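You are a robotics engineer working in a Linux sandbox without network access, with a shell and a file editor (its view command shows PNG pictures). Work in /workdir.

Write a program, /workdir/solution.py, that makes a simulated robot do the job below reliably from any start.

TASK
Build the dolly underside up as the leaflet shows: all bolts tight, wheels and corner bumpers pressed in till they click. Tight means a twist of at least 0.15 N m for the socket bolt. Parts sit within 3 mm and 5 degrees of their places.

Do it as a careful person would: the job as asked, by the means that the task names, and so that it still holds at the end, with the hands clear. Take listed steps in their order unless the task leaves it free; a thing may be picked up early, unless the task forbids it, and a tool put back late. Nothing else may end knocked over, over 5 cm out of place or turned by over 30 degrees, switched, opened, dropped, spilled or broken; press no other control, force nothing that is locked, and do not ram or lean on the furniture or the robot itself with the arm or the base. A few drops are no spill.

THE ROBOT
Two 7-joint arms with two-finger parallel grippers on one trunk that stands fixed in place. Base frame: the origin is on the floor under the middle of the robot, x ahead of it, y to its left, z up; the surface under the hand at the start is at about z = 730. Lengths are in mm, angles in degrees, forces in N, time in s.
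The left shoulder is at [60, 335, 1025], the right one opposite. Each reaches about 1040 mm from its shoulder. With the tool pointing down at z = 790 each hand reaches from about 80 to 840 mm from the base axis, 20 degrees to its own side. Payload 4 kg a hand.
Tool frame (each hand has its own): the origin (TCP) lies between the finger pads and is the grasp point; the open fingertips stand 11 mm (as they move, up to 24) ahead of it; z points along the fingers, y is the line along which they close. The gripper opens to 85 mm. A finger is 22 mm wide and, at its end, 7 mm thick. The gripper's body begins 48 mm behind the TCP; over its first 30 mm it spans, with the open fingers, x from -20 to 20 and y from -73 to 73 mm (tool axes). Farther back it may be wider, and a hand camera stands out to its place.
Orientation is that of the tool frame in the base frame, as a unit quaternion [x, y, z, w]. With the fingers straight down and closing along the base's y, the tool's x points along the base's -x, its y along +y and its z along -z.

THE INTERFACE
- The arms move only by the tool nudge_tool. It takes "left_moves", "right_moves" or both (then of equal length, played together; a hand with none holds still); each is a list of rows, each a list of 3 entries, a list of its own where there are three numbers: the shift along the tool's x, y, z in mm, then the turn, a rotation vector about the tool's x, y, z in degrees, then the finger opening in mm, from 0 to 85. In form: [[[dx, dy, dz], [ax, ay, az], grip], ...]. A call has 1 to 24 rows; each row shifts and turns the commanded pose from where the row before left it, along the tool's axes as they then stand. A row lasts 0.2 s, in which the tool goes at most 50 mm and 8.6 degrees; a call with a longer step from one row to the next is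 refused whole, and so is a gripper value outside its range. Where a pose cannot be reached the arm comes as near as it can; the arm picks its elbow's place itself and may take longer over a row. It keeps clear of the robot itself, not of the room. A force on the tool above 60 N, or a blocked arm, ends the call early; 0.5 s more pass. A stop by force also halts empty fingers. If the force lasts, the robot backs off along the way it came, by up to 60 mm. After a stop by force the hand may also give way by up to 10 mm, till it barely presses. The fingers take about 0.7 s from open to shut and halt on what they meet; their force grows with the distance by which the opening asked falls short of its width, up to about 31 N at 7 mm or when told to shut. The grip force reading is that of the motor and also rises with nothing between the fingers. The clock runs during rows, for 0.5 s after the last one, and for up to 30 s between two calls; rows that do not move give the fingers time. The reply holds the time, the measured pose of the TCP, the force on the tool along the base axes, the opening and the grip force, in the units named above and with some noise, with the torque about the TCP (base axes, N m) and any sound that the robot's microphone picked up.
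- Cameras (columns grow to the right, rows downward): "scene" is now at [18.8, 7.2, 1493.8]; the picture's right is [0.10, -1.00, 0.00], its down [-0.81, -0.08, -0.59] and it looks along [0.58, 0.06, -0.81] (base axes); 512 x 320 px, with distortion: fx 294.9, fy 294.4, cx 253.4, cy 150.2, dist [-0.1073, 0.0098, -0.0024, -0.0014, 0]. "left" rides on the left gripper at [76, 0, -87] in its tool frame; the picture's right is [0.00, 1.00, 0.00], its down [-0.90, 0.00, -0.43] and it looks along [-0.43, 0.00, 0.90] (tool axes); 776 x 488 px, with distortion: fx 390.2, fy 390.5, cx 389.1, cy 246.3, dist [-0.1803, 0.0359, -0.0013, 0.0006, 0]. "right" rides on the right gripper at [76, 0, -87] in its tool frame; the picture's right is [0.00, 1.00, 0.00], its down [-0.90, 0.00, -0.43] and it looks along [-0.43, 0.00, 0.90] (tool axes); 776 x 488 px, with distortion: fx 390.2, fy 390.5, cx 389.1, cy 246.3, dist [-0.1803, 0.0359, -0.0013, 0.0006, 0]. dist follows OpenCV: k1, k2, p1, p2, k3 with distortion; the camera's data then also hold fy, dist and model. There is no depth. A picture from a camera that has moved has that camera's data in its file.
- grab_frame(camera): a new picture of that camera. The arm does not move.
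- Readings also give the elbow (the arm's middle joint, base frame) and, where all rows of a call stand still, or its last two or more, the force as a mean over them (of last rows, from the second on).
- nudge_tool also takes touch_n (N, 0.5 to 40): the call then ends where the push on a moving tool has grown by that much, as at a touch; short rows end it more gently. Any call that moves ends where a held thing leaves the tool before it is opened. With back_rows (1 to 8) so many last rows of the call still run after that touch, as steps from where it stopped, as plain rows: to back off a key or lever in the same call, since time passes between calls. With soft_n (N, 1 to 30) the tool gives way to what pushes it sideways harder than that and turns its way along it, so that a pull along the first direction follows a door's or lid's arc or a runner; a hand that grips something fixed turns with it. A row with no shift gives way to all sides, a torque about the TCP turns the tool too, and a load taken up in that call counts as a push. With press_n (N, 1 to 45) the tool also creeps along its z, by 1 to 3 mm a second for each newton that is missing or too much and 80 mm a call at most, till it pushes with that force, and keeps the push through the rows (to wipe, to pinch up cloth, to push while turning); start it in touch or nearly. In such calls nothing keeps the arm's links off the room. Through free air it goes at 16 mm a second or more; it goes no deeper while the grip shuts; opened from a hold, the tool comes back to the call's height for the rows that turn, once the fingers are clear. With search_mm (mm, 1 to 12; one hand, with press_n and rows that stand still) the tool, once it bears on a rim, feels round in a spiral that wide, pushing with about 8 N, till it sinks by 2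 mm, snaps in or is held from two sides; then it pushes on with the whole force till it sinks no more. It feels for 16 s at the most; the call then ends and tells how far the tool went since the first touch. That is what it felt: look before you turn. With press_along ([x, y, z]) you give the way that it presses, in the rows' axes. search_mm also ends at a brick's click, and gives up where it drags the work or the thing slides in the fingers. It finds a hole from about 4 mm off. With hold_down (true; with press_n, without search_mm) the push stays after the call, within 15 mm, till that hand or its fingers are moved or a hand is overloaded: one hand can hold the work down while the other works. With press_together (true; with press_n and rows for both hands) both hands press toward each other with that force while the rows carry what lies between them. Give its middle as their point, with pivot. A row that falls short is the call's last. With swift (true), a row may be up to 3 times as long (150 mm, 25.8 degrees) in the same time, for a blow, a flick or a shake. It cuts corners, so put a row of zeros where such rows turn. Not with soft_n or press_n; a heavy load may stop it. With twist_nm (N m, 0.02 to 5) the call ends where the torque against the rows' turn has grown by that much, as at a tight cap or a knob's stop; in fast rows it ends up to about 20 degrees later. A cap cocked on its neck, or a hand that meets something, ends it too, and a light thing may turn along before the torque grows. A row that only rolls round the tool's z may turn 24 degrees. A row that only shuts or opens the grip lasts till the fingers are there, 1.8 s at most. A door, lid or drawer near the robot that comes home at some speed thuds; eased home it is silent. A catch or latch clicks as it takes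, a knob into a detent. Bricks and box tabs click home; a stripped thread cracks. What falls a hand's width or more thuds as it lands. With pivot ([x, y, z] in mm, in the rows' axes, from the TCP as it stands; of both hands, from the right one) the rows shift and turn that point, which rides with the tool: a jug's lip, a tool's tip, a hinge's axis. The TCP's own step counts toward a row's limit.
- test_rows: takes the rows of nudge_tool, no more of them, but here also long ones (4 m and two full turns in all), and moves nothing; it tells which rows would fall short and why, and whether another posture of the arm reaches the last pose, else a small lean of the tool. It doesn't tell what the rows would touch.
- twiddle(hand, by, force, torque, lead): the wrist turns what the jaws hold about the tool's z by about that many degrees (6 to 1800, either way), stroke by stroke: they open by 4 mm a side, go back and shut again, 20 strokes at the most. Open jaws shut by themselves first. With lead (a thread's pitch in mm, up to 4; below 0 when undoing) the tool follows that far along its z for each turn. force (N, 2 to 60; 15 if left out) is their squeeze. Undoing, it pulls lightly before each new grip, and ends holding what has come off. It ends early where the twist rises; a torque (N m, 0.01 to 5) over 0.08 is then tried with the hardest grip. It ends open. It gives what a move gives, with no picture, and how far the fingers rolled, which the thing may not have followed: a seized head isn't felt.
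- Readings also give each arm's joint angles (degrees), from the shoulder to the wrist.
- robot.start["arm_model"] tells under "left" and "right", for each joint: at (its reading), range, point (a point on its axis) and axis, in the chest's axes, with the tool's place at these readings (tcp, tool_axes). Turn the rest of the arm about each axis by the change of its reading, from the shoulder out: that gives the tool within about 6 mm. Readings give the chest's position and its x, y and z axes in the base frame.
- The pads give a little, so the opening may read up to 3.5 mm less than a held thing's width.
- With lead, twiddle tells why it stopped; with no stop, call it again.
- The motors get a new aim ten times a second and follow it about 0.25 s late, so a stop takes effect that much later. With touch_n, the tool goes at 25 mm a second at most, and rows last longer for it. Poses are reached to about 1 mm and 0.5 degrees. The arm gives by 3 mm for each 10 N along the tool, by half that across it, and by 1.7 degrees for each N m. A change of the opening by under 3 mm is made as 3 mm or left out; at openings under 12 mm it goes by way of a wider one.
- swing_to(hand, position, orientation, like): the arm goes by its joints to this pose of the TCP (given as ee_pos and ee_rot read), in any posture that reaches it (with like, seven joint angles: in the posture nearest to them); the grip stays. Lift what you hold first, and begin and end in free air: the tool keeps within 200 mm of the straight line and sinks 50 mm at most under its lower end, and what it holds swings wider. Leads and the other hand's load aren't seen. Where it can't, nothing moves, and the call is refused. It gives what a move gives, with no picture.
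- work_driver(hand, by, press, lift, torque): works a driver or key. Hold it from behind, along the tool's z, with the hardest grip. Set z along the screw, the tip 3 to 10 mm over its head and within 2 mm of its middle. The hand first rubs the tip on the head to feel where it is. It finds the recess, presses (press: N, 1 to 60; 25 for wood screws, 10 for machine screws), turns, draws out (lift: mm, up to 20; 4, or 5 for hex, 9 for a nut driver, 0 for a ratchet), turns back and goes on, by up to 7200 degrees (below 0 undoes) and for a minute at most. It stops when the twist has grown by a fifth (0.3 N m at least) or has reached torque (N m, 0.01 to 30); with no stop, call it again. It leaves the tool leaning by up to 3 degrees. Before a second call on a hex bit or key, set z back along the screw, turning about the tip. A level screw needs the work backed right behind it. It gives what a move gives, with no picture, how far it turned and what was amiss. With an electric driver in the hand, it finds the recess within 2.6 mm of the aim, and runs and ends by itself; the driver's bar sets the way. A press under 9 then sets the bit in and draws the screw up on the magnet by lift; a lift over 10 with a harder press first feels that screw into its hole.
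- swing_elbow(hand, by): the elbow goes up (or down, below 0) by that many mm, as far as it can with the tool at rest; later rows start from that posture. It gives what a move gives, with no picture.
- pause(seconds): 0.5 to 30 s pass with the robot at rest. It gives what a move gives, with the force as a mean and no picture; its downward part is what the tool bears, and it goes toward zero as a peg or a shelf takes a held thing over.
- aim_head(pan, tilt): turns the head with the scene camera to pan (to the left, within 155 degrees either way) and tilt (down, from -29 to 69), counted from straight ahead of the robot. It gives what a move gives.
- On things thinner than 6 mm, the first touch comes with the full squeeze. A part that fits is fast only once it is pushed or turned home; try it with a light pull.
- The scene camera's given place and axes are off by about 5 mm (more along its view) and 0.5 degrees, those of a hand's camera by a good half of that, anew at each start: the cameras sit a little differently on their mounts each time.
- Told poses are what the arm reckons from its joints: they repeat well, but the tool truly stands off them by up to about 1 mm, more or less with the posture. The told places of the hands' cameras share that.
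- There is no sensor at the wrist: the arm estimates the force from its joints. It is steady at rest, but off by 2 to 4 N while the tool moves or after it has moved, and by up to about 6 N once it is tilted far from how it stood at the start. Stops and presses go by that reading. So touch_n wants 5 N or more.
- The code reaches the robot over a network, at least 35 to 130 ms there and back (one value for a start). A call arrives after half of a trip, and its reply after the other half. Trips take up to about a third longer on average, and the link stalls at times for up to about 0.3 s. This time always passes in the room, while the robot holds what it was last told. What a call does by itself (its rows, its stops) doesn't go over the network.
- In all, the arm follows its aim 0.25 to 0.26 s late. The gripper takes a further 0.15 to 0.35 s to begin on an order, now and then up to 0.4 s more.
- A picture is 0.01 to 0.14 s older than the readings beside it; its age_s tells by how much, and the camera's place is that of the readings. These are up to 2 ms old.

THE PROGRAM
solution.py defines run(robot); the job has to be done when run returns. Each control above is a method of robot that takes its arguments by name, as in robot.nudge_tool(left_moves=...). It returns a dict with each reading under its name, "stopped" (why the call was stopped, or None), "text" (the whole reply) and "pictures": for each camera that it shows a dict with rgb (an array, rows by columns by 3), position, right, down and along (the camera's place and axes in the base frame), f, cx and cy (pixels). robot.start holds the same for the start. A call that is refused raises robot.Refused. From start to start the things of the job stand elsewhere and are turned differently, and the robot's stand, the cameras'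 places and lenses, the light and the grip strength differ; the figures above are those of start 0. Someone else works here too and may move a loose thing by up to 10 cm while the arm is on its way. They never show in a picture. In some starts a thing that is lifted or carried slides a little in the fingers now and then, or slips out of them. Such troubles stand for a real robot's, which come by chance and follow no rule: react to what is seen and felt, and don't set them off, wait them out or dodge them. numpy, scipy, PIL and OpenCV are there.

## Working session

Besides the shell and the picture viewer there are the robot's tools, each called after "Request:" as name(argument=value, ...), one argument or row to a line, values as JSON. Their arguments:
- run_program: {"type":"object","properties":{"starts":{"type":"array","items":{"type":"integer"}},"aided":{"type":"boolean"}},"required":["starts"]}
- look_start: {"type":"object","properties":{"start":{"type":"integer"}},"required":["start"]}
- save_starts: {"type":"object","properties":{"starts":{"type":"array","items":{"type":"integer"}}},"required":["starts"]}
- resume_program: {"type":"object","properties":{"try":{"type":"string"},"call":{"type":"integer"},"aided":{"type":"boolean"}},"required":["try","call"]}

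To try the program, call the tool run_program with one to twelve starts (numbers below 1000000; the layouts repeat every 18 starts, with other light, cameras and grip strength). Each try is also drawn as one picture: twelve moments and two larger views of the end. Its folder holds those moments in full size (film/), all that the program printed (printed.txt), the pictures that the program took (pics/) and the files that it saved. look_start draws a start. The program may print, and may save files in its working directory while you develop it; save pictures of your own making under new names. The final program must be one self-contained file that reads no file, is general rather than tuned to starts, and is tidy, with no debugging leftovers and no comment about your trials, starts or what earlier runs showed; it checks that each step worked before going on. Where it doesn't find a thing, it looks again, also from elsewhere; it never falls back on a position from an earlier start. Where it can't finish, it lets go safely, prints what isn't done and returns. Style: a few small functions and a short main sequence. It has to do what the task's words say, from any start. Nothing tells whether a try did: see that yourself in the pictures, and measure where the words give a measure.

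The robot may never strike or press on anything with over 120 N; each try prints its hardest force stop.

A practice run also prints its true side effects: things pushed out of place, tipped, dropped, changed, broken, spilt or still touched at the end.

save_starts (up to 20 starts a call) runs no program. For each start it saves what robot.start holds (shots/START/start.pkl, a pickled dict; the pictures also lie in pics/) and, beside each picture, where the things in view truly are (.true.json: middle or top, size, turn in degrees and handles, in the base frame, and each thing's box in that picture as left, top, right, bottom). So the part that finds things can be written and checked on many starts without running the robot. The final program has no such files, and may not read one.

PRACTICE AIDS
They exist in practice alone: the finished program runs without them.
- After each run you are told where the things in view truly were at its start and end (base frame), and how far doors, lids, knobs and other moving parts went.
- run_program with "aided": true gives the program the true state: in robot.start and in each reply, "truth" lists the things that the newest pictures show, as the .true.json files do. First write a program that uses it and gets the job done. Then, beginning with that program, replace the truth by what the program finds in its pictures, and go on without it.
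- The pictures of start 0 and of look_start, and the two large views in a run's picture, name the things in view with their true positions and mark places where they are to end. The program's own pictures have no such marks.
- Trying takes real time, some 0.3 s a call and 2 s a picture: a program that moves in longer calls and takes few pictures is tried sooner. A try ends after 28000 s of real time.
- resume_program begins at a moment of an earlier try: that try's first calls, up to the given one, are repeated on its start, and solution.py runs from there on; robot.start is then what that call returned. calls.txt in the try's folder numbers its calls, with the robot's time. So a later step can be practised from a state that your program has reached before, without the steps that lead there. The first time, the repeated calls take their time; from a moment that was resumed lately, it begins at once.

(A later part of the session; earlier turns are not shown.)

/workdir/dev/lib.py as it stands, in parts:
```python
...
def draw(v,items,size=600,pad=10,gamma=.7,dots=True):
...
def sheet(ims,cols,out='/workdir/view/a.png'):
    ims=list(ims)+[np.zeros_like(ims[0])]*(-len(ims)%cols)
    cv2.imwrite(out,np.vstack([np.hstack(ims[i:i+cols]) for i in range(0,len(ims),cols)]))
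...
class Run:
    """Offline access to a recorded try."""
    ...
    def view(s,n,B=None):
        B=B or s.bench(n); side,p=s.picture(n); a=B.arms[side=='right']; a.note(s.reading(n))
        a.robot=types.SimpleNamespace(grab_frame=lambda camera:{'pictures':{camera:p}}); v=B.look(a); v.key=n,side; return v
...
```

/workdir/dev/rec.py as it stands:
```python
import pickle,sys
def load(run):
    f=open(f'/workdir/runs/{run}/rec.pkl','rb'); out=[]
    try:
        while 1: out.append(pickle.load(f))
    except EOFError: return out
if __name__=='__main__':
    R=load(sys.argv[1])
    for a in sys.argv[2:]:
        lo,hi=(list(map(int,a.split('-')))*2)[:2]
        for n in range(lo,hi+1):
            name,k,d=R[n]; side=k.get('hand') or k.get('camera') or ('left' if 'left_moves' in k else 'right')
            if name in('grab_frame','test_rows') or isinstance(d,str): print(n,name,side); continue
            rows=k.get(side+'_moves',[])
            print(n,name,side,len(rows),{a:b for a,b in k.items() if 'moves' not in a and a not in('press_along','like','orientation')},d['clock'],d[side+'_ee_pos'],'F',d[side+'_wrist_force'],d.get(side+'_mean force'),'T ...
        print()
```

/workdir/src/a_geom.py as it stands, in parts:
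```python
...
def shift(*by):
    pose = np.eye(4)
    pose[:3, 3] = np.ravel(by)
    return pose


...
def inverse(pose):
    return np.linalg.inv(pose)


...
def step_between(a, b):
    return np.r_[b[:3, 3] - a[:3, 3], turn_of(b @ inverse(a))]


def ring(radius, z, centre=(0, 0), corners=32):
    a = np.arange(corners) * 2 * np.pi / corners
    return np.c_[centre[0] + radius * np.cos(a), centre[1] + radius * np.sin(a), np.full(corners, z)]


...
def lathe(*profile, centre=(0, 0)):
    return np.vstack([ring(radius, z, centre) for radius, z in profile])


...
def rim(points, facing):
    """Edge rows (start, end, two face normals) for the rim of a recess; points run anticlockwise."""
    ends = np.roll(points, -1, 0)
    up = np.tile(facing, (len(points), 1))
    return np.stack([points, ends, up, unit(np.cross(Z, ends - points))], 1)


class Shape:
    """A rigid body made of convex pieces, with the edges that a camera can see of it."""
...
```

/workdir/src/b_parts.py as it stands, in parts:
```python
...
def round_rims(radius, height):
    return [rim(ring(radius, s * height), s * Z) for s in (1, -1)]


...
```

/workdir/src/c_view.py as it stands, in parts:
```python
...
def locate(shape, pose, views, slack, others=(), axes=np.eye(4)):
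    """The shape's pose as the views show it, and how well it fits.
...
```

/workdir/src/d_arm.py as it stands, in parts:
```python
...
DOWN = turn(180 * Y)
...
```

View /workdir/view/a.png

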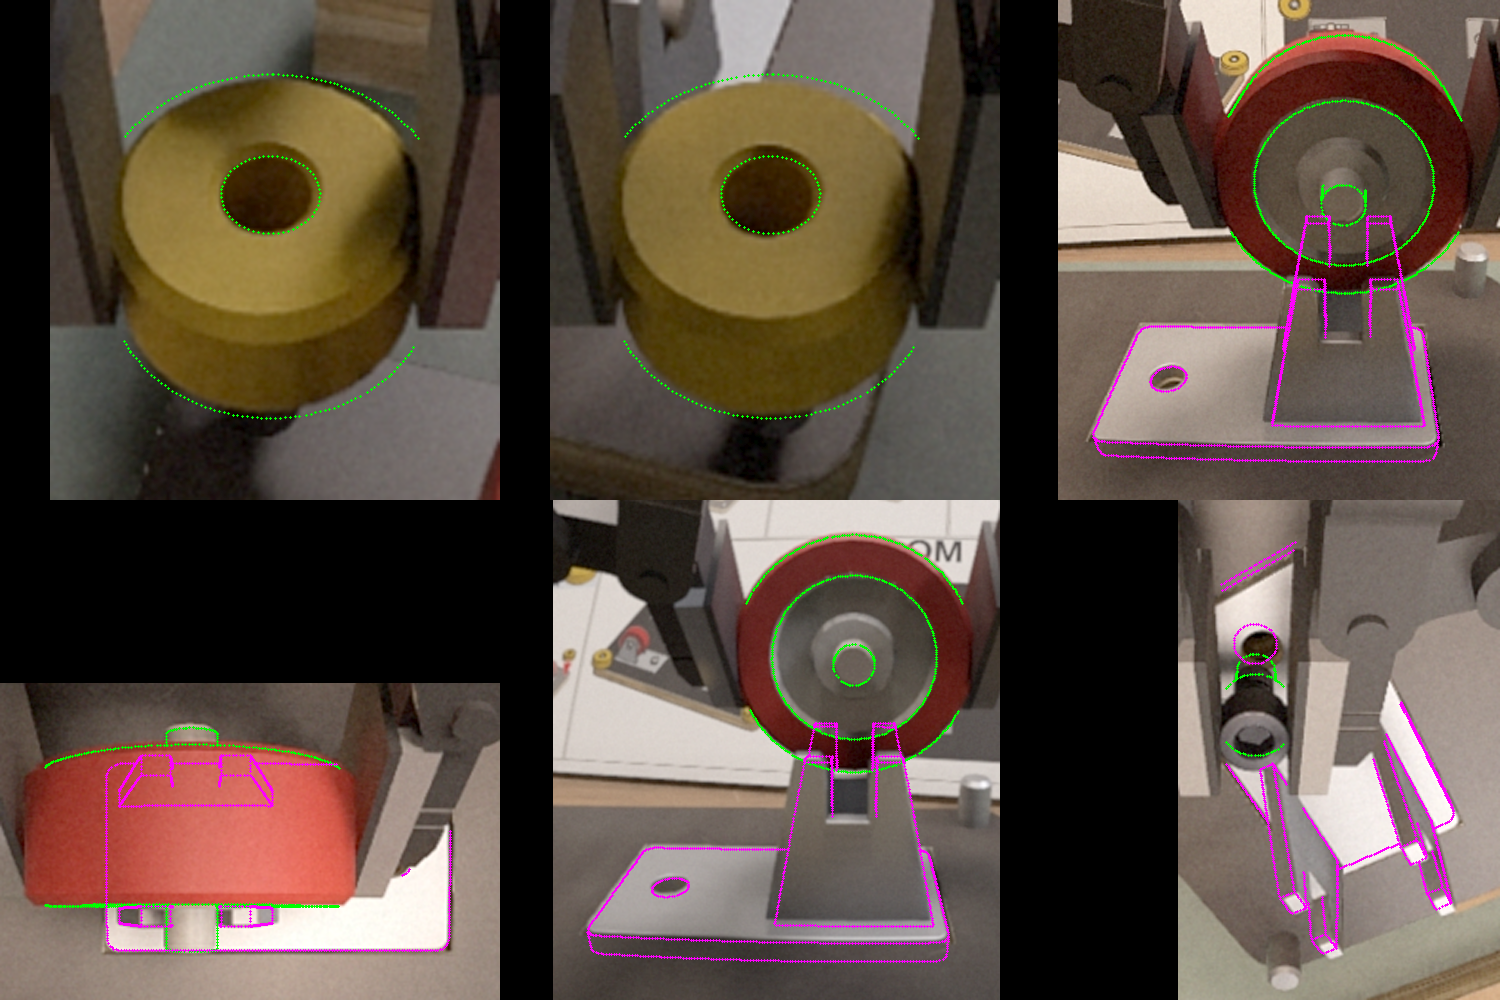

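```bash
cd /workdir && cat > dev/t12.py <<'E'
exec(open('/workdir/dev/lib.py').read())
r=Run('013_start3'); ims=[]
def bump(R,ch=1.5,h=8,hole=5): return Shape(lathe((R-ch,-h),(R,ch-h),(R,h-ch),(R-ch,h)),rims=round_rims(hole,h))
cases=[('loose',[173,176],shift(588.2,-433.6,750)),('loose',[204,207],shift(517.5,-402.7,750)),('fitted',[249,258],shift(633,-142.4,769)),('held',[185],None),('held',[216],None)]
for tag,ns,T in cases:
    V=[r.view(n) for n in ns]
    if T is None: T=V[0].tool@shift(0,0,19.5)@DOWN
    line=tag
    for R in (16.5,17,17.5,18):
        p,m=locate(bump(R),T,V,(3,3,3,5,5,5)); line+=f' | R{R} {m:.2f} {step_between(T,p)[:3]}'
    print(line); ims.append(draw(V[-1],[(bump(17),locate(bump(17),T,V,(3,3,3,5,5,5))[0])],500,15)[::-1,::-1])
sheet(ims,3)
E
python dev/t12.py
```

```text
loose | R16.5 0.49 [-2.72  1.84  6.89] | R17 0.54 [-1.69  1.08  4.49] | R17.5 0.70 [-0.6   0.38  2.17] | R18 0.75 [ 0.42 -0.35 -0.14]
loose | R16.5 0.42 [-1.95  2.6   6.73] | R17 0.51 [-1.39  1.59  4.55] | R17.5 0.68 [-0.53  0.64  2.21] | R18 0.80 [ 0.23 -0.35 -0.16]
fitted | R16.5 0.38 [-0.7  -1.79  1.6 ] | R17 0.48 [-4.65 -1.15  5.03] | R17.5 0.65 [-3.42 -0.79  3.93] | R18 0.70 [ 0.02 -0.53  0.67]
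held | R16.5 0.60 [0.13 1.35 1.04] | R17 0.59 [ 0.51 -0.3  -1.14] | R17.5 0.58 [ 0.75 -1.69 -2.93] | R18 0.61 [ 0.78 -2.74 -4.22]
held | R16.5 0.63 [0.   1.28 0.57] | R17 0.53 [ 0.62 -0.42 -1.57] | R17.5 0.56 [ 0.98 -1.88 -3.48] | R18 0.58 [ 1.38 -3.37 -5.48]
```

View /workdir/view/a.png

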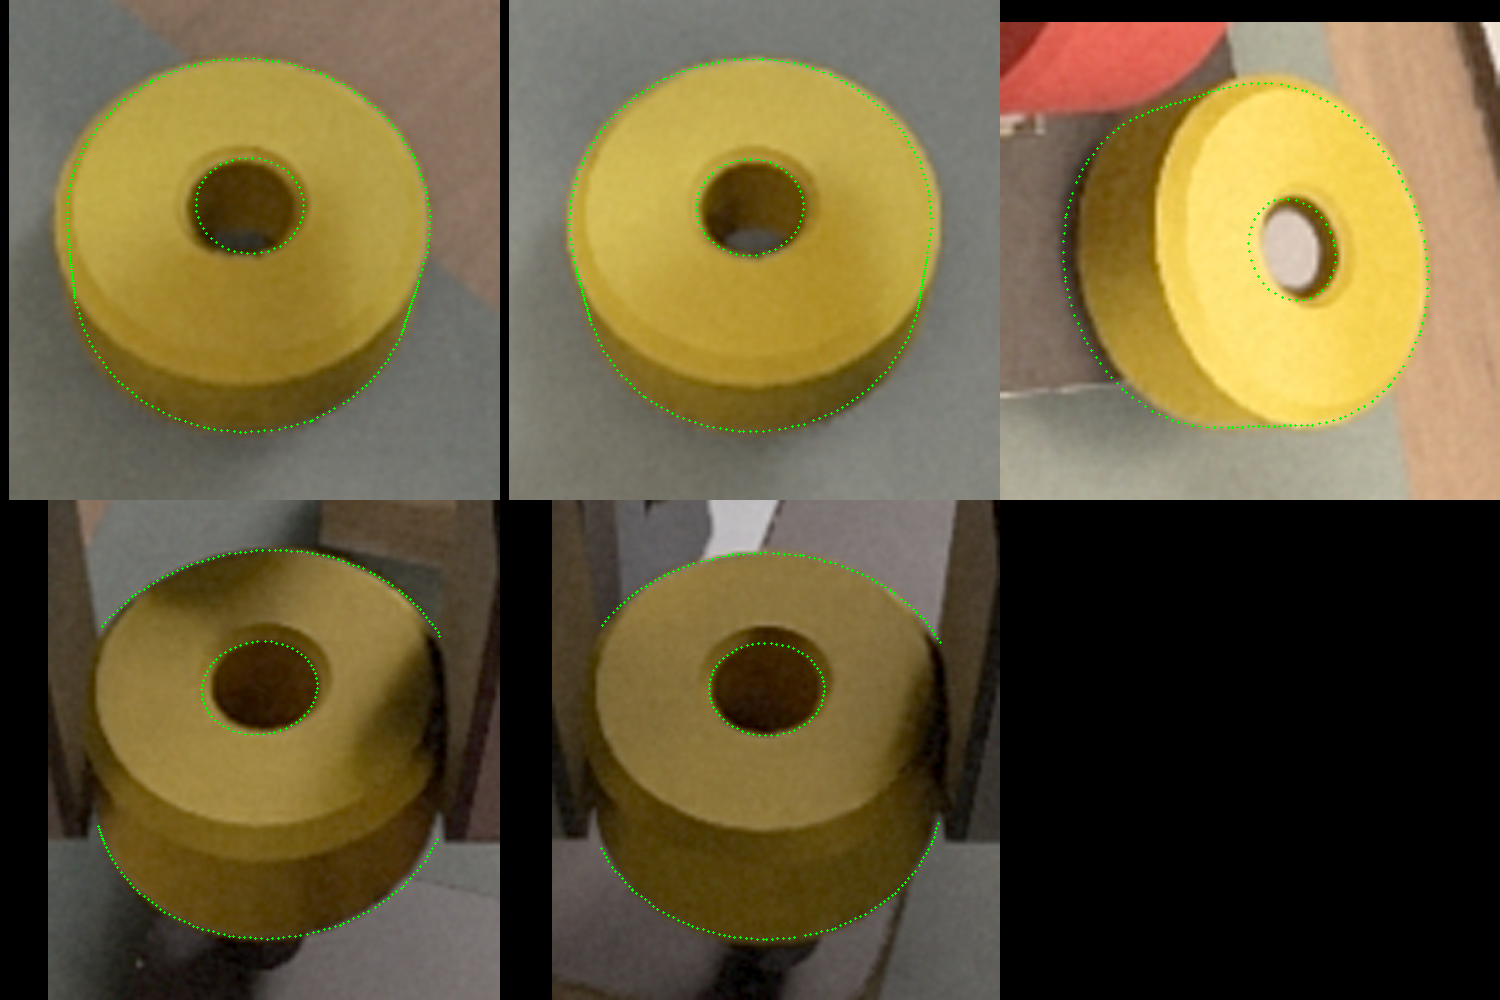

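```bash
cd /workdir && cat > dev/t12.py <<'E'
exec(open('/workdir/dev/lib.py').read())
r=Run('013_start3'); ims=[]
def bump(sc,ch=2,hole=5.1,R=18,h=8): 
    rims=[rim(ring(hole,s*(h-.8))*sc,s*Z) for s in (1,-1)]
    return Shape(lathe((R-ch,-h),(R,ch-h),(R,h-ch),(R-ch,h))*sc,rims=[rim(ring(hole,s*h)*sc,s*Z) for s in (1,-1)] if hole else ())
for n in (185,216):
    V=[r.view(n)]; T=V[0].tool@shift(0,0,19.5)@DOWN
    for hole in (5.1,0):
      line=''
      for sc in ((1,.903,1),(1.03,.903,1),(1.05,.903,1.05),(1,.92,1),(.97,.903,1)):
        p,m=locate(bump(sc,hole=hole),T,V,(2.5,.5,2.5,1.5,8,1.5),axes=V[0].tool); line+=f' | {m:.2f} {step_between(inverse(V[0].tool)@T,inverse(V[0].tool)@p)[[0,2,4]]}'
      print(line)
    S=bump((1,.903,1)); ims.append(draw(V[-1],[(S,locate(S,T,V,(2.5,.5,2.5,1.5,8,1.5),axes=V[0].tool)[0])],600,15)[::-1,::-1])
for ch in (1.5,2,2.5):
  for hole in (5,5.5,6.2):
    print(ch,hole,[f'{locate(bump(1,ch,hole),T,[r.view(n) for n in ns],(3,3,3,5,5,5))[1]:.2f}' for ns,T in (([173,176],shift(588.2,-433.6,750)),([204,207],shift(517.5,-402.7,750)),([249,258],shift(633,-142.4,769)))])
sheet(ims,2)
E
python dev/t12.py
```

```text
 | 0.70 [-0.78  1.3   0.43] | 0.61 [-1.58  2.36  1.89] | 0.63 [-1.33  1.46  8.67] | 0.75 [-1.35  2.08 -0.01] | 0.72 [ 0.1   0.26 -0.51]
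 | 0.78 [-0.45  0.7   1.98] | 0.79 [-0.91  1.07  4.96] | 0.76 [-1.43  1.65  8.42] | 0.77 [-1.19  1.76  0.62] | 0.76 [ 0.19  0.12 -1.14]
 | 0.74 [-0.49  1.41  0.47] | 0.59 [-1.46  2.67  1.62] | 0.65 [-0.97  1.44  9.24] | 0.80 [-1.01  2.07 -0.02] | 0.82 [ 0.54  0.06 -0.63]
 | 0.81 [-0.05  0.59  2.48] | 0.79 [-0.55  1.02  5.24] | 0.76 [-1.02  1.57  9.11] | 0.84 [-0.91  1.87  0.45] | 0.82 [ 0.58  0.01 -0.77]
1.5 5 ['0.75', '0.80', '0.70']
1.5 5.5 ['0.67', '0.72', '0.62']
1.5 6.2 ['0.73', '0.74', '0.55']
2 5 ['0.83', '0.82', '0.68']
2 5.5 ['0.75', '0.75', '0.63']
2 6.2 ['0.78', '0.76', '0.58']
2.5 5 ['0.82', '0.77', '0.61']
2.5 5.5 ['0.74', '0.73', '0.54']
2.5 6.2 ['0.77', '0.70', '0.56']
```

View /workdir/view/a.png

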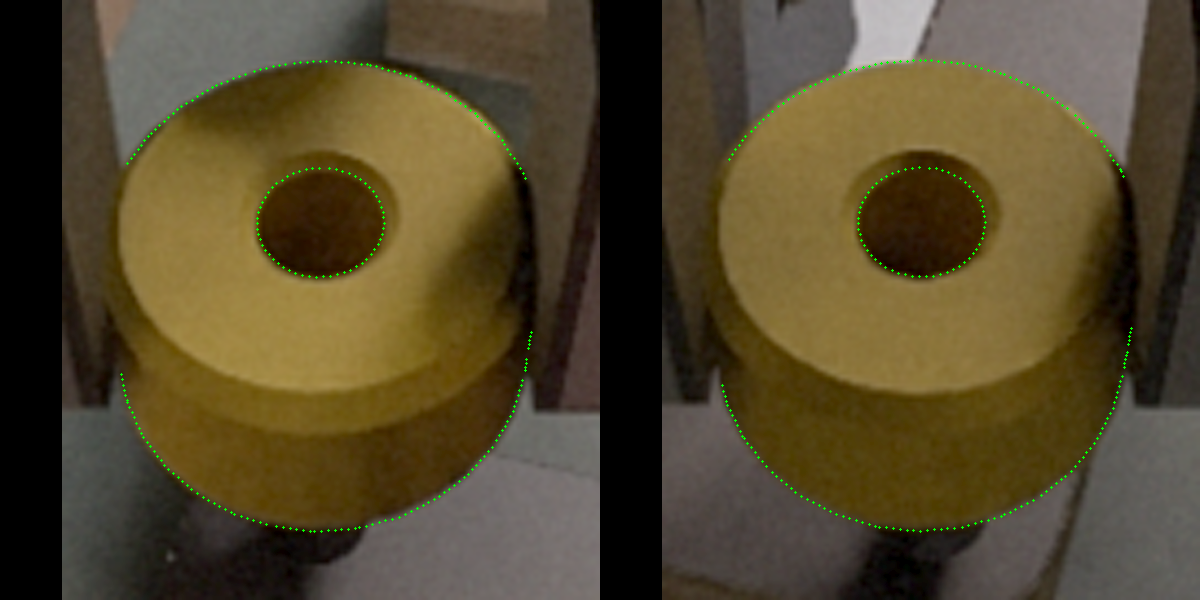

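```bash
cd /workdir && ls && ls runs | tail -20 && wc -l src/*.py && cat src/a_geom.py src/b_parts.py
```

```text
bak
dev
pics
runs
shots
solution.py
src
start0
view
011_start0
011_start1
011_start2
011_start3
011_start4
011_start5
012_start0
012_start1
012_start10
012_start15
012_start2
012_start3
012_start4
012_start5
012_start6
012_start7
012_start8
012_start9
013_start0
013_start3
  173 src/a_geom.py
   80 src/b_parts.py
  137 src/c_view.py
  140 src/d_arm.py
   62 src/e_kinds.py
  123 src/f_find.py
  166 src/g_bench.py
  100 src/h_plan.py
  242 src/i_steps.py
 1223 total
"""Builds the dolly as its leaflet shows: forks, bolts, wheels, then corner bumpers.

Lengths are in mm and angles in degrees. A pose is a 4x4 matrix, in the base frame unless told otherwise.
"""
import itertools
from collections import namedtuple

import cv2
import numpy as np
from scipy.spatial import ConvexHull
from scipy.spatial.transform import Rotation

X, Y, Z = np.eye(3)
WIDE = 20.0


class Trouble(Exception):
    """A step has not worked; the caller may look again and retry."""


# ---------------------------------------------------------------- geometry

def unit(v):
    return v / np.maximum(np.linalg.norm(v, axis=-1, keepdims=True), 1e-9)


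def length(v):
    return np.linalg.norm(v, axis=-1)


def angle(a, b):
    return np.degrees(np.arccos(np.clip(unit(a) @ unit(b), -1, 1)))


def shift(*by):
    pose = np.eye(4)
    pose[:3, 3] = np.ravel(by)
    return pose


def turn(vector):
    pose = np.eye(4)
    pose[:3, :3] = cv2.Rodrigues(np.radians(np.array(vector, float)))[0]
    return pose


def raised(pose, height):
    return shift(height * Z) @ pose


def turn_of(pose):
    return Rotation.from_matrix(pose[..., :3, :3]).as_rotvec(degrees=True)


def frame(origin, z, y=None):
    """The pose at origin with the given z axis and a y axis as near to y as can be."""
    z = unit(np.array(z, float))
    x = unit(np.cross(np.eye(3)[np.argmin(abs(z))] if y is None else y, z))
    pose = shift(origin)
    pose[:3, :3] = np.c_[x, np.cross(z, x), z]
    return pose


def inverse(pose):
    return np.linalg.inv(pose)


def carry(pose, points):
    return np.asarray(points, float) @ np.swapaxes(pose[..., :3, :3], -1, -2) + (
        pose[:3, 3] if pose.ndim == 2 else pose[..., None, :3, 3])


def nudged(pose, step):
    """The pose shifted by step[:3] and turned about its own origin by step[3:]."""
    out = turn(step[3:]) @ pose
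    out[:3, 3] = pose[:3, 3] + step[:3]
    return out


def step_between(a, b):
    return np.r_[b[:3, 3] - a[:3, 3], turn_of(b @ inverse(a))]


def ring(radius, z, centre=(0, 0), corners=32):
    a = np.arange(corners) * 2 * np.pi / corners
    return np.c_[centre[0] + radius * np.cos(a), centre[1] + radius * np.sin(a), np.full(corners, z)]


def box(x, y, z):
    return np.array(list(itertools.product(x, y, z)), float)


def lathe(*profile, centre=(0, 0)):
    return np.vstack([ring(radius, z, centre) for radius, z in profile])


def slab(half_x, half_y, radius, z):
    corners = box((radius - half_x, half_x - radius), (radius - half_y, half_y - radius), z)
    return (corners[:, None] + ring(radius, 0, corners=12)).reshape(-1, 3)


def rim(points, facing):
    """Edge rows (start, end, two face normals) for the rim of a recess; points run anticlockwise."""
    ends = np.roll(points, -1, 0)
    up = np.tile(facing, (len(points), 1))
    return np.stack([points, ends, up, unit(np.cross(Z, ends - points))], 1)


class Shape:
    """A rigid body made of convex pieces, with the edges that a camera can see of it."""

    def __init__(self, *pieces, rims=()):
        self.corners = np.vstack(pieces)
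        self.pieces, self.planes, edges = pieces, [], list(rims)
        bevels = unit(np.delete(box(*[(-1, 0, 1)] * 3), 13, 0))
        for points in pieces:
            hull = ConvexHull(points)
            planes = np.vstack([hull.equations, np.c_[bevels, -(points @ bevels.T).max(0)]])
            self.planes.append(np.unique(planes.round(4), axis=0))
            normals = hull.equations[:, :3]
            edges.append([[*points[np.delete(hull.simplices[i], k)], normals[i], normals[j]]
                          for i, row in enumerate(hull.neighbors) for k, j in enumerate(row)
                          if i < j and normals[i] @ normals[j] < 0.9999])
        self.edges = np.concatenate(edges)
        dots = np.linspace(self.edges[:, 0], self.edges[:, 1], 7).reshape(-1, 3)
        self.balls = np.pad(dots[np.unique(dots // 6, axis=0, return_index=True)[1]], ((0, 0), (0, 1)))
        self.middle = (self.corners.min(0) + self.corners.max(0)) / 2
        self.radius = length(self.corners - self.middle).max()

    def gaps(self, centres, radii):
        """How far balls stay clear of the body, up to WIDE; below zero where they cut into it."""
        gaps = np.full(len(centres), WIDE)
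        for points, planes in zip(self.pieces, self.planes):
            near = np.maximum(points.min(0) - centres, centres - points.max(0)).max(1) - radii < gaps
            gaps[near] = np.minimum(gaps[near], (centres[near] @ planes[:, :3].T + planes[:, 3]).max(1) - radii[near])
        return gaps

    def hides(self, points, eye, grown=-0.15):
        """Which points the body, grown by so much, hides from an eye."""
        hidden = np.zeros(len(points), bool)
        for planes in self.planes:
            near = points @ planes[:, :3].T + planes[:, 3] - grown
            rate = planes[:, :3] @ eye + planes[:, 3] - grown - near
            cut = -near / np.where(abs(rate) < 1e-9, 1e-9, rate)
            enter = np.where(rate < 0, cut, 0).max(1).clip(0)
            hidden |= enter < np.where(rate >= 0, cut, 1).min(1)
        return hidden

    def outline(self, eye, spacing, creases=True):
        """Points and tangents along the edges seen from an eye in the body's own frame."""
        start, end, first, second = np.moveaxis(self.edges, 1, 0)
        front = [np.sum(normal * (eye - start), 1) > 0 for normal in (first, second)]
        sharp = np.sum(first * second, 1) < (0.5 if creases else -2)
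        seen = (front[0] != front[1]) | (front[0] & sharp)
        start, along = start[seen], (end - start)[seen]
        total = np.r_[0, np.cumsum(length(along))]
        marks = np.arange(spacing / 2, total[-1], spacing)
        index = np.searchsorted(total, marks) - 1
        tangents = unit(along[index])
        points = start[index] + tangents * (marks - total[index])[:, None]
        free = ~self.hides(points, eye)
        return points[free], tangents[free]


class Thing:
    """A shape at a pose; blur is how far off that may be."""

    def __init__(self, shape, pose, blur=0.8):
        self.shape, self.pose, self.blur = shape, pose, blur

    @property
    def middle(self):
        return carry(self.pose, self.shape.middle)


# ---------------------------------------------------------------- what the kit and the hand look like

CORNERS = [(1, -1), (1, 1), (-1, -1), (-1, 1)]
POCKET, PIN, POCKET_DEPTH, PIN_HEIGHT = np.array([58, 86]), np.array([98, 143]), 5, 15
DECK_THICK, MAT_THICK = 18, 12
PLATE, FORK_HOLE, FORK_EARS, EAR_TOP, AXLE_SEAT = 5, 27, -20, 44, 35
HEAD, SHANK, THREAD, PITCH = 8, 16, 7, 1.25


def fork_shape():
    """Origin under the plate's middle, x toward the bolt hole, z up along the ears."""
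    pieces, slot = [slab(41, 22, 3, (0, PLATE))], 32
    for y in ((12, 15.6), (-12, -15.6)):
        pieces.append(np.vstack([box((-38, -2), y, [PLATE]), box((-32.5, -7.5), y, [slot])]))
        for s in (1, -1):
            pieces.append(np.vstack([box(FORK_EARS + s * np.array([4.6, 12.5]), y, [slot]),
                                     box(FORK_EARS + s * np.array([4.6, 10]), y, [EAR_TOP])]))
    shape = Shape(*pieces, rims=[rim(ring(4.7, PLATE, (FORK_HOLE, 0)), Z)])
    shape.edges = shape.edges[(shape.edges[:, :2, 2] != slot).any(1)]
    return shape


def deck_shape():
    """Origin in the middle of the upper face, y along its length."""
    rims, pins = [], []
    for corner in CORNERS:
        x, y = POCKET * corner
        rims.append(rim(np.array([[x + 22.8 * a, y + 41.8 * b, 0] for a, b in ((1, 1), (-1, 1), (-1, -1), (1, -1))]), Z))
        hole = rim(ring(4, -POCKET_DEPTH, (x, y - FORK_HOLE * corner[1])), Z)
        hole[:, 3] = -Z
        rims.append(hole)
        pins.append(lathe((5, 0), (5, PIN_HEIGHT - 1), (4, PIN_HEIGHT), centre=PIN * corner))
    return Shape(slab(110, 155, 12, (-DECK_THICK, 0)), *pins, rims=rims)


def round_rims(radius, height):
    return [rim(ring(radius, s * height), s * Z) for s in (1, -1)]


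DECK, FORK = deck_shape(), fork_shape()
BOLT = Shape(lathe((6.5, 0), (6.5, HEAD - 0.6), (5.9, HEAD)), lathe((3.9, 0), (3.9, 0.8 - SHANK), (3.1, -SHANK)))
WHEEL = Shape(lathe((23.5, -10), (25, -8.5), (25, 8.5), (23.5, 10)), lathe((4, -17), (4, 17)), rims=round_rims(17, 10))
BUMPER = Shape(lathe((16.5, -8), (18, -6.5), (18, 6.5), (16.5, 8)), rims=round_rims(5, 8))

TABLE_TOP, MAT_TOP = -DECK_THICK - MAT_THICK, -DECK_THICK
TABLE = Shape(box((-240, 500), (-650, 650), (-70, TABLE_TOP)), box((-225, 145), (-450, 450), (TABLE_TOP, MAT_TOP)))
JIG = Shape(box((-122, 122), (-70, 70), (MAT_TOP, -8)), box((-50, 50), (-167, 167), (MAT_TOP, -8)),
            box((-148, 22), (-228.5, -202), (MAT_TOP, -4)), box((79, 111), (-251, -219), (MAT_TOP, 80)),
            box((80, 110), (-282, -188), (75, 108)),
            *[box((x - 11, x + 11), (y, y + 7), (MAT_TOP, -13)) for x in (-140, -68, 4, 76) for y in (363, 400)])
BARE_MAT = box(np.arange(-215, 136, 10), np.arange(-440, 441, 10), [MAT_TOP])
BARE_MAT = BARE_MAT[(abs(BARE_MAT[:, :2]) > (130, 180)).any(1)]
LEAFLET = Shape(np.vstack([box((150, 400), (-300, 230), [TABLE_TOP]), box((220, 400), (-300, 230), [260])]))


def fingertip(opening):
    """How far the fingertips stand ahead of the TCP."""
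    return 57.2 * np.sqrt(1 - ((opening / 2 - 5) / 57.2) ** 2) - 32.9


def chain(start, end, radius, count):
    return np.c_[np.linspace(start, end, count), np.full(count, radius)]


def hand_balls(opening):
    """Balls (x, y, z, radius) that fill the fingers, gripper, cameras and wrist, in the tool frame."""
    y, tip = opening / 2, fingertip(opening)
    knuckle = (54 + opening / 25, -64 - opening / 4)
    side = [chain((x, y + 3.5, tip - 3.5), (x, y + 3.5, tip - 34), 3.5, 7) for x in (-7.5, -2.5, 2.5, 7.5)]
    side += [chain((x, y + 1, tip - 1), (x, y + 6, tip - 1), 1, 2) for x in (-10, 10)]
    side += [chain((x, y + 9, tip - 10), (x, y + 11, tip - 36), 5, 5) for x in (-3, 3)]
    for x in (-7, 7):
        side += [chain((x, y + 21, tip - 48), (x, *knuckle), 12, 5),
                 chain((1.5 * x, y + 7, tip - 46), (1.5 * x, 15, -72), 9, 5)]
    side += [chain((0, 22, -68), (0, 24, -90), 23, 2), chain((35, 30, -150), (52, 30, -150), 20, 2)]
    side = np.vstack(side)
    return np.vstack([side, side * (1, -1, 1, 1), [(0, 0, -70, 22), (52, 0, -150, 20), (80, 0, -95, 25)],
                      chain((0, 0, -118), (0, 0, -330), 45, 7)])
```

```bash
cd /workdir && cat src/c_view.py src/d_arm.py
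```

```text
# ---------------------------------------------------------------- pictures

OPPONENT = np.array([[1 / 3, 1 / 3, 1 / 3], [-0.8, 1.6, -0.8], [0.8, 0, -0.8]], np.float32)
FAINT = 0.04


def sample(image, pixels):
    pixels = pixels.astype(np.float32)
    return cv2.remap(image, pixels[..., 0], pixels[..., 1], cv2.INTER_CUBIC, borderMode=cv2.BORDER_REPLICATE)


class View:
    """A picture with its camera's pose and, from a hand camera, the hand that stands in the way."""

    def __init__(self, picture, arm=None):
        self.rgb, self.mat = picture['rgb'], None
        self.told = self.pose = frame(picture['position'], picture['along'], picture['down'])
        self.matrix = np.array([[picture['f'], 0, picture['cx']], [0, picture['fy'], picture['cy']], [0, 0, 1]])
        self.dist = np.array(picture['dist'], float)
        colours = self.rgb.astype(np.float32) @ OPPONENT.T
        self.colours = np.dstack([cv2.GaussianBlur(colours[..., 0], (0, 0), 0.6),
                                  cv2.GaussianBlur(colours[..., 1:], (0, 0), 1.0)])
        self.free = np.zeros(self.rgb.shape[:2], np.uint8)
        self.free[3:-3, 3:-3] = 1
        if arm:
            self.pose = self.told @ arm.lens_error
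            self.tool = self.told @ inverse(arm.lens)
            self.opening = arm.opening
            for *centre, radius in hand_balls(arm.opening):
                centre = carry(self.tool, centre)
                if (centre - self.eye) @ self.pose[:3, 2] > 50:
                    spot = self.pixels(centre).astype(int).tolist()
                    cv2.circle(self.free, spot, int((radius + 1.2) / self.grain(centre)) + 1, 0, -1)

    @property
    def eye(self):
        return self.pose[:3, 3]

    def grain(self, point):
        """The size of a pixel at that point."""
        return length(point - self.eye) / self.matrix[0, 0]

    def pixels(self, points):
        local = (points - self.eye) @ self.pose[:3, :3]
        x, y = (local[..., i] / np.maximum(local[..., 2], 1) for i in (0, 1))
        square = np.minimum(x * x + y * y, 3)
        k1, k2, p1, p2, k3 = self.dist
        bend = 1 + square * (k1 + square * (k2 + square * k3))
        bent = np.stack([x * bend + 2 * p1 * x * y + p2 * (square + 2 * x * x),
                         y * bend + 2 * p2 * x * y + p1 * (square + 2 * y * y)], -1)
        return bent * np.diag(self.matrix)[:2] + self.matrix[:2, 2]

    def shows(self, pixels):
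        u, v = np.moveaxis(np.clip(pixels, 0, np.array(self.free.shape[::-1]) - 1).astype(int), -1, 0)
        return self.free[v, u] > 0

    def sees(self, points):
        return self.shows(self.pixels(points)) & ((points - self.eye) @ self.pose[:3, 2] > 30)

    def logs(self, pixels):
        return np.log((sample(self.colours, pixels) @ np.linalg.inv(OPPONENT).T).clip(0) + 6)

    def tinted(self, pixels, colour):
        """Which pixels pass a test of lightness, redness and blueness, all reckoned against the mat."""
        logs = self.logs(pixels) - self.mat
        return colour(logs.mean(-1), logs[..., 0] - logs[..., 1], logs[..., 2] - logs[..., 1])

    def edges(self, pixels, normals, reach):
        """For each pixel, the places along its normal where the colour changes, and how surely it does."""
        offsets = np.arange(-reach - 1, reach + 1.1, 0.5)
        lines = pixels[:, None] + offsets[:, None] * normals[:, None]
        colours = sum(sample(self.colours, lines + side * normals[:, None, ::-1] * (1, -1)) for side in (-1, 0, 1)) / 3
        change = length(colours[:, 2:] - colours[:, :-2]) / (colours[:, 1:-1, 0] + 20)
        before, here, after = change[:, :-2], change[:, 1:-1], change[:, 2:]
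        places = offsets[2:-2] + 0.25 * (before - after) / np.minimum(before - 2 * here + after, -1e-6)
        peaks = (here > before) & (here >= after) & self.shows(lines[:, 2:-2])
        return np.where(peaks, places, 0), peaks * here ** 2 / (here ** 2 + FAINT ** 2)

    def outline(self, shape, pose, others=(), spacing=3):
        """The shape's edge points in sight (in its own frame), with their pixels and normals in the picture."""
        spacing = max(spacing * self.grain(carry(pose, shape.middle)), shape.radius / 80)
        points, tangents = shape.outline(carry(inverse(pose), self.eye), spacing)
        placed = carry(pose, points)
        pixels = self.pixels(placed)
        seen = self.sees(placed)
        for other in others:
            back = inverse(other.pose)
            seen[seen] = ~other.shape.hides(carry(back, placed[seen]), carry(back, self.eye), other.blur)
        along = unit(self.pixels(carry(pose, points + tangents / 5)) - pixels)
        return points[seen], pixels[seen], along[seen, ::-1] * (1, -1)


def fit(shape, views, model, slack, reach, others=()):
    """Lays the shape's edges on those in the views.

    model(step, view) gives the shape's pose, slack how far each entry of step may be from zero, and reach how
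    far off (mm) the edges may lie. Returns the step and the share of the outline that the views bear out.
    """
    step = np.zeros(len(slack))
    for narrowing in (1, 0.6, 0.3, 0.1, 0):
        rates, places, surenesses, widths = [], [], [], []
        for view in views:
            pose = model(step, view)
            points, pixels, normals = view.outline(shape, pose, others)
            if len(points):
                width = min(1.5 + narrowing * reach / view.grain(carry(pose, points).mean(0)), 14)
                found = view.edges(pixels, normals, 14 * narrowing + 2)
                moved = [view.pixels(carry(model(step + tiny, view), points)) for tiny in np.eye(len(step)) / 100]
                rates.append(100 * np.sum((moved - pixels) * normals, -1).T)
                places.append(found[0]), surenesses.append(found[1]), widths.append(np.full(len(points), width))
        if sum(map(len, rates)) < 12:
            return step, 0
        rates, places, surenesses, widths = map(np.concatenate, (rates, places, surenesses, widths))
        change, stiffness = np.zeros(len(step)), np.diag(1 / np.square(slack))
        for share in (0.8, 0.7, 0.6, 0.5, 0.4):
            support = surenesses * np.exp(-0.5 * ((places - (rates @ change)[:, None]) / (share * widths[:, None])) ** 2)
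            weighted = rates.T * support.max(1) / (share * widths) ** 2 / 4
            nearest = places[np.arange(len(places)), support.argmax(1)]
            change = np.linalg.solve(weighted @ rates + stiffness, weighted @ nearest - stiffness @ step)
        step += change
    return step, support.max(1).mean()


def locate(shape, pose, views, slack, others=(), axes=np.eye(4)):
    """The shape's pose as the views show it, and how well it fits.

    slack tells how far that may be from the given pose: in mm along, and in degrees about, the axes.
    """
    middle = inverse(axes) @ pose @ shift(shape.middle)

    def model(step, _):
        return axes @ nudged(middle, step) @ shift(-shape.middle)

    step, match = fit(shape, views, model, slack, min(max(slack[:3]) + max(slack[3:]) / 10, 8), others)
    return model(step, None), match


# ---------------------------------------------------------------- arms

DOWN = turn(180 * Y)
SWIVELS = np.array([30, 20, 40, 10, 50])


def spin(axis, angles):
    return Rotation.from_rotvec(np.reshape(angles, (-1, 1)) * axis).as_matrix().reshape(np.shape(angles) + (3, 3))


def wrap(degrees):
    return (degrees + 180) % 360 - 180


def glide(start, end, extra_turn=0):
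    """Poses from start to end, close together: the TCP goes straight while the tool leans over and rolls evenly."""
    axis = np.cross(start[:3, 2], end[:3, 2])
    lean = unit(axis) * angle(start[:3, 2], end[:3, 2])
    roll = turn_of(inverse(turn(lean) @ start) @ end)[2] + extra_turn
    way = step_between(start, end)[:3]
    count = 3 * int(1 + max(length(way) / 44, length(np.r_[lean, roll]) / 16))
    return [nudged(start, np.r_[way, lean] * share) @ turn(Z * roll * share) for share in np.linspace(0, 1, count + 1)]


class Arm:
    """One arm with its gripper and camera."""

    def __init__(self, robot, side):
        self.robot, self.side, self.sign = robot, side, 1 if side == 'left' else -1
        model = robot.start['arm_model'][side]
        joints = np.array(model['point'] + [model['tcp']]) + robot.start['chest position']
        self.shoulder, self.links = joints[1], length(np.diff(joints[1::2], axis=0))
        self.limits = np.array(model['range'])
        self.note(robot.start)
        self.grip = min(self.opening, 85)
        self.lens = inverse(self.pose) @ View(robot.start['pictures'][side]).told
        self.lens_error, self.mat, self.load = np.eye(4), None, None

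    def note(self, reply):
        self.pose = shift(reply[self.side + '_ee_pos'])
        self.pose[:3, :3] = Rotation.from_quat(reply[self.side + '_ee_rot']).as_matrix()
        self.opening = reply[self.side + '_grip_width']
        self.joints = np.array(reply[self.side + '_joint angles'])
        return reply

    def look(self):
        view = View(self.robot.grab_frame(camera=self.side)['pictures'][self.side], self)
        self.pose = view.tool
        return view

    def postures(self, poses):
        """The joint angles that reach each pose, one set for every swivel of the elbow."""
        upper, fore, hand = self.links
        poses = np.asarray(poses)[..., None, :, :]
        wrist = poses[..., :3, 3] - hand * poses[..., :3, 2] - self.shoulder
        span = length(wrist)[..., None].clip(abs(upper - fore) + 1, upper + fore - 0.01)
        ahead = unit(wrist)
        left = unit(np.cross(Z, ahead))
        swivel = np.radians(SWIVELS)[:, None]
        along = (upper ** 2 - fore ** 2 + span ** 2) / (2 * span)
        elbow = along * ahead + np.sqrt(upper ** 2 - along ** 2) * (
            np.cos(swivel) * np.cross(ahead, left) + np.sin(swivel) * self.sign * left)
        link, angles = np.eye(3), []
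        for direction in (elbow, ahead * span - elbow, poses[..., :3, 2]):
            local = np.einsum('...ji,...j->...i', link, unit(direction))
            angles += [np.arctan2(local[..., 1], local[..., 0]), np.arccos(local[..., 2].clip(-1, 1))]
            link = link @ spin(Z, angles[-2]) @ spin(Y, angles[-1])
        local = np.einsum('...ji,...j->...i', link, -poses[..., :3, 0])
        joints = np.degrees(np.stack(angles + [np.arctan2(local[..., 1], local[..., 0])], -1))
        return joints * (-self.sign, 1, self.sign, 1, self.sign, 1, self.sign)

    def posture(self, poses):
        """The easiest joint angles for each pose, and by how many degrees they keep from any end or straight joint."""
        joints = self.postures(poses)
        gaps = np.minimum(joints - self.limits[:, 0], self.limits[:, 1] - joints)
        gaps = np.minimum(gaps.min(-1), np.minimum(joints[..., 3] - 12, joints[..., 5] - 5)) - abs(SWIVELS - 30) / 4
        best = np.minimum(gaps, 25).argmax(-1)[..., None, None]
        return np.take_along_axis(joints, best, -2)[..., 0, :], gaps.max(-1)

    def rows(self, poses, stride=45, turning=8.4):
        rows, start = [], self.pose
        for pose in poses:
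            step = inverse(start) @ pose
            count = int(np.ceil(max(length(step[:3, 3]) / stride, length(turn_of(step)) / turning, 1e-6)))
            part = turn_of(step) / count
            rows += [[(turn(-i * part)[:3, :3] @ step[:3, 3] / count).tolist(), part.tolist(), float(self.grip)]
                     for i in range(count)]
            start = pose
        return rows

    def still(self, count=1):
        return [[[0, 0, 0], [0, 0, 0], float(self.grip)]] * count

    def nudge(self, rows, **options):
        return self.note(self.robot.nudge_tool(**{self.side + '_moves': rows}, **options))

    def follow(self, *poses, stride=45):
        rows = self.rows(poses, stride) + self.still()
        for first in range(0, len(rows), 24):
            stopped = self.nudge(rows[first:first + 24])['stopped']
            if stopped:
                raise Trouble(stopped)

    def feel(self, goal, force=10):
        """Goes gently toward a goal till something pushes back, and tells how far short it is left."""
        self.nudge(self.rows([goal], 4)[:23] + self.still(), touch_n=force)
        return length(step_between(self.pose, goal)[:3])

    def press(self, force, **options):
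        """Presses straight down, and tells whether something clicked."""
        reply = self.nudge(self.still(2), press_n=force, press_along=(-self.pose[2, :3]).tolist(), **options)
        return 'click' in reply['text']

    def can_follow(self, poses):
        rows = self.rows(poses[::-1][::len(poses) // 20 + 1][::-1], 1000, 90)
        return 'fall short' not in self.robot.test_rows(**{self.side + '_moves': rows})['text']

    def swing(self, pose):
        try:
            self.note(self.robot.swing_to(hand=self.side, position=pose[:3, 3].tolist(), like=self.posture(pose)[0].tolist(),
                                          orientation=Rotation.from_matrix(pose[:3, :3]).as_quat().tolist()))
        except self.robot.Refused as refusal:
            raise Trouble(refusal)

        self.grip = opening
        self.nudge(self.still())

    def at(self, pose):
        miss = step_between(self.pose, pose)
        return length(miss[:3]) < 8 and length(miss[3:]) < 3

    def route(self, goal, height):
        """The way across to the goal at a height, rolling the way that the last joint has room for."""
        start, end = (raised(pose, height - pose[2, 3]) for pose in (self.pose, goal))
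        rolls = self.postures(glide(start, end))[:, 0, 6]
        missing = self.posture(goal)[0][6] - self.joints[6] - wrap(np.diff(rolls)).sum()
        return glide(start, end, 360 * self.sign * round(missing / 360))
```

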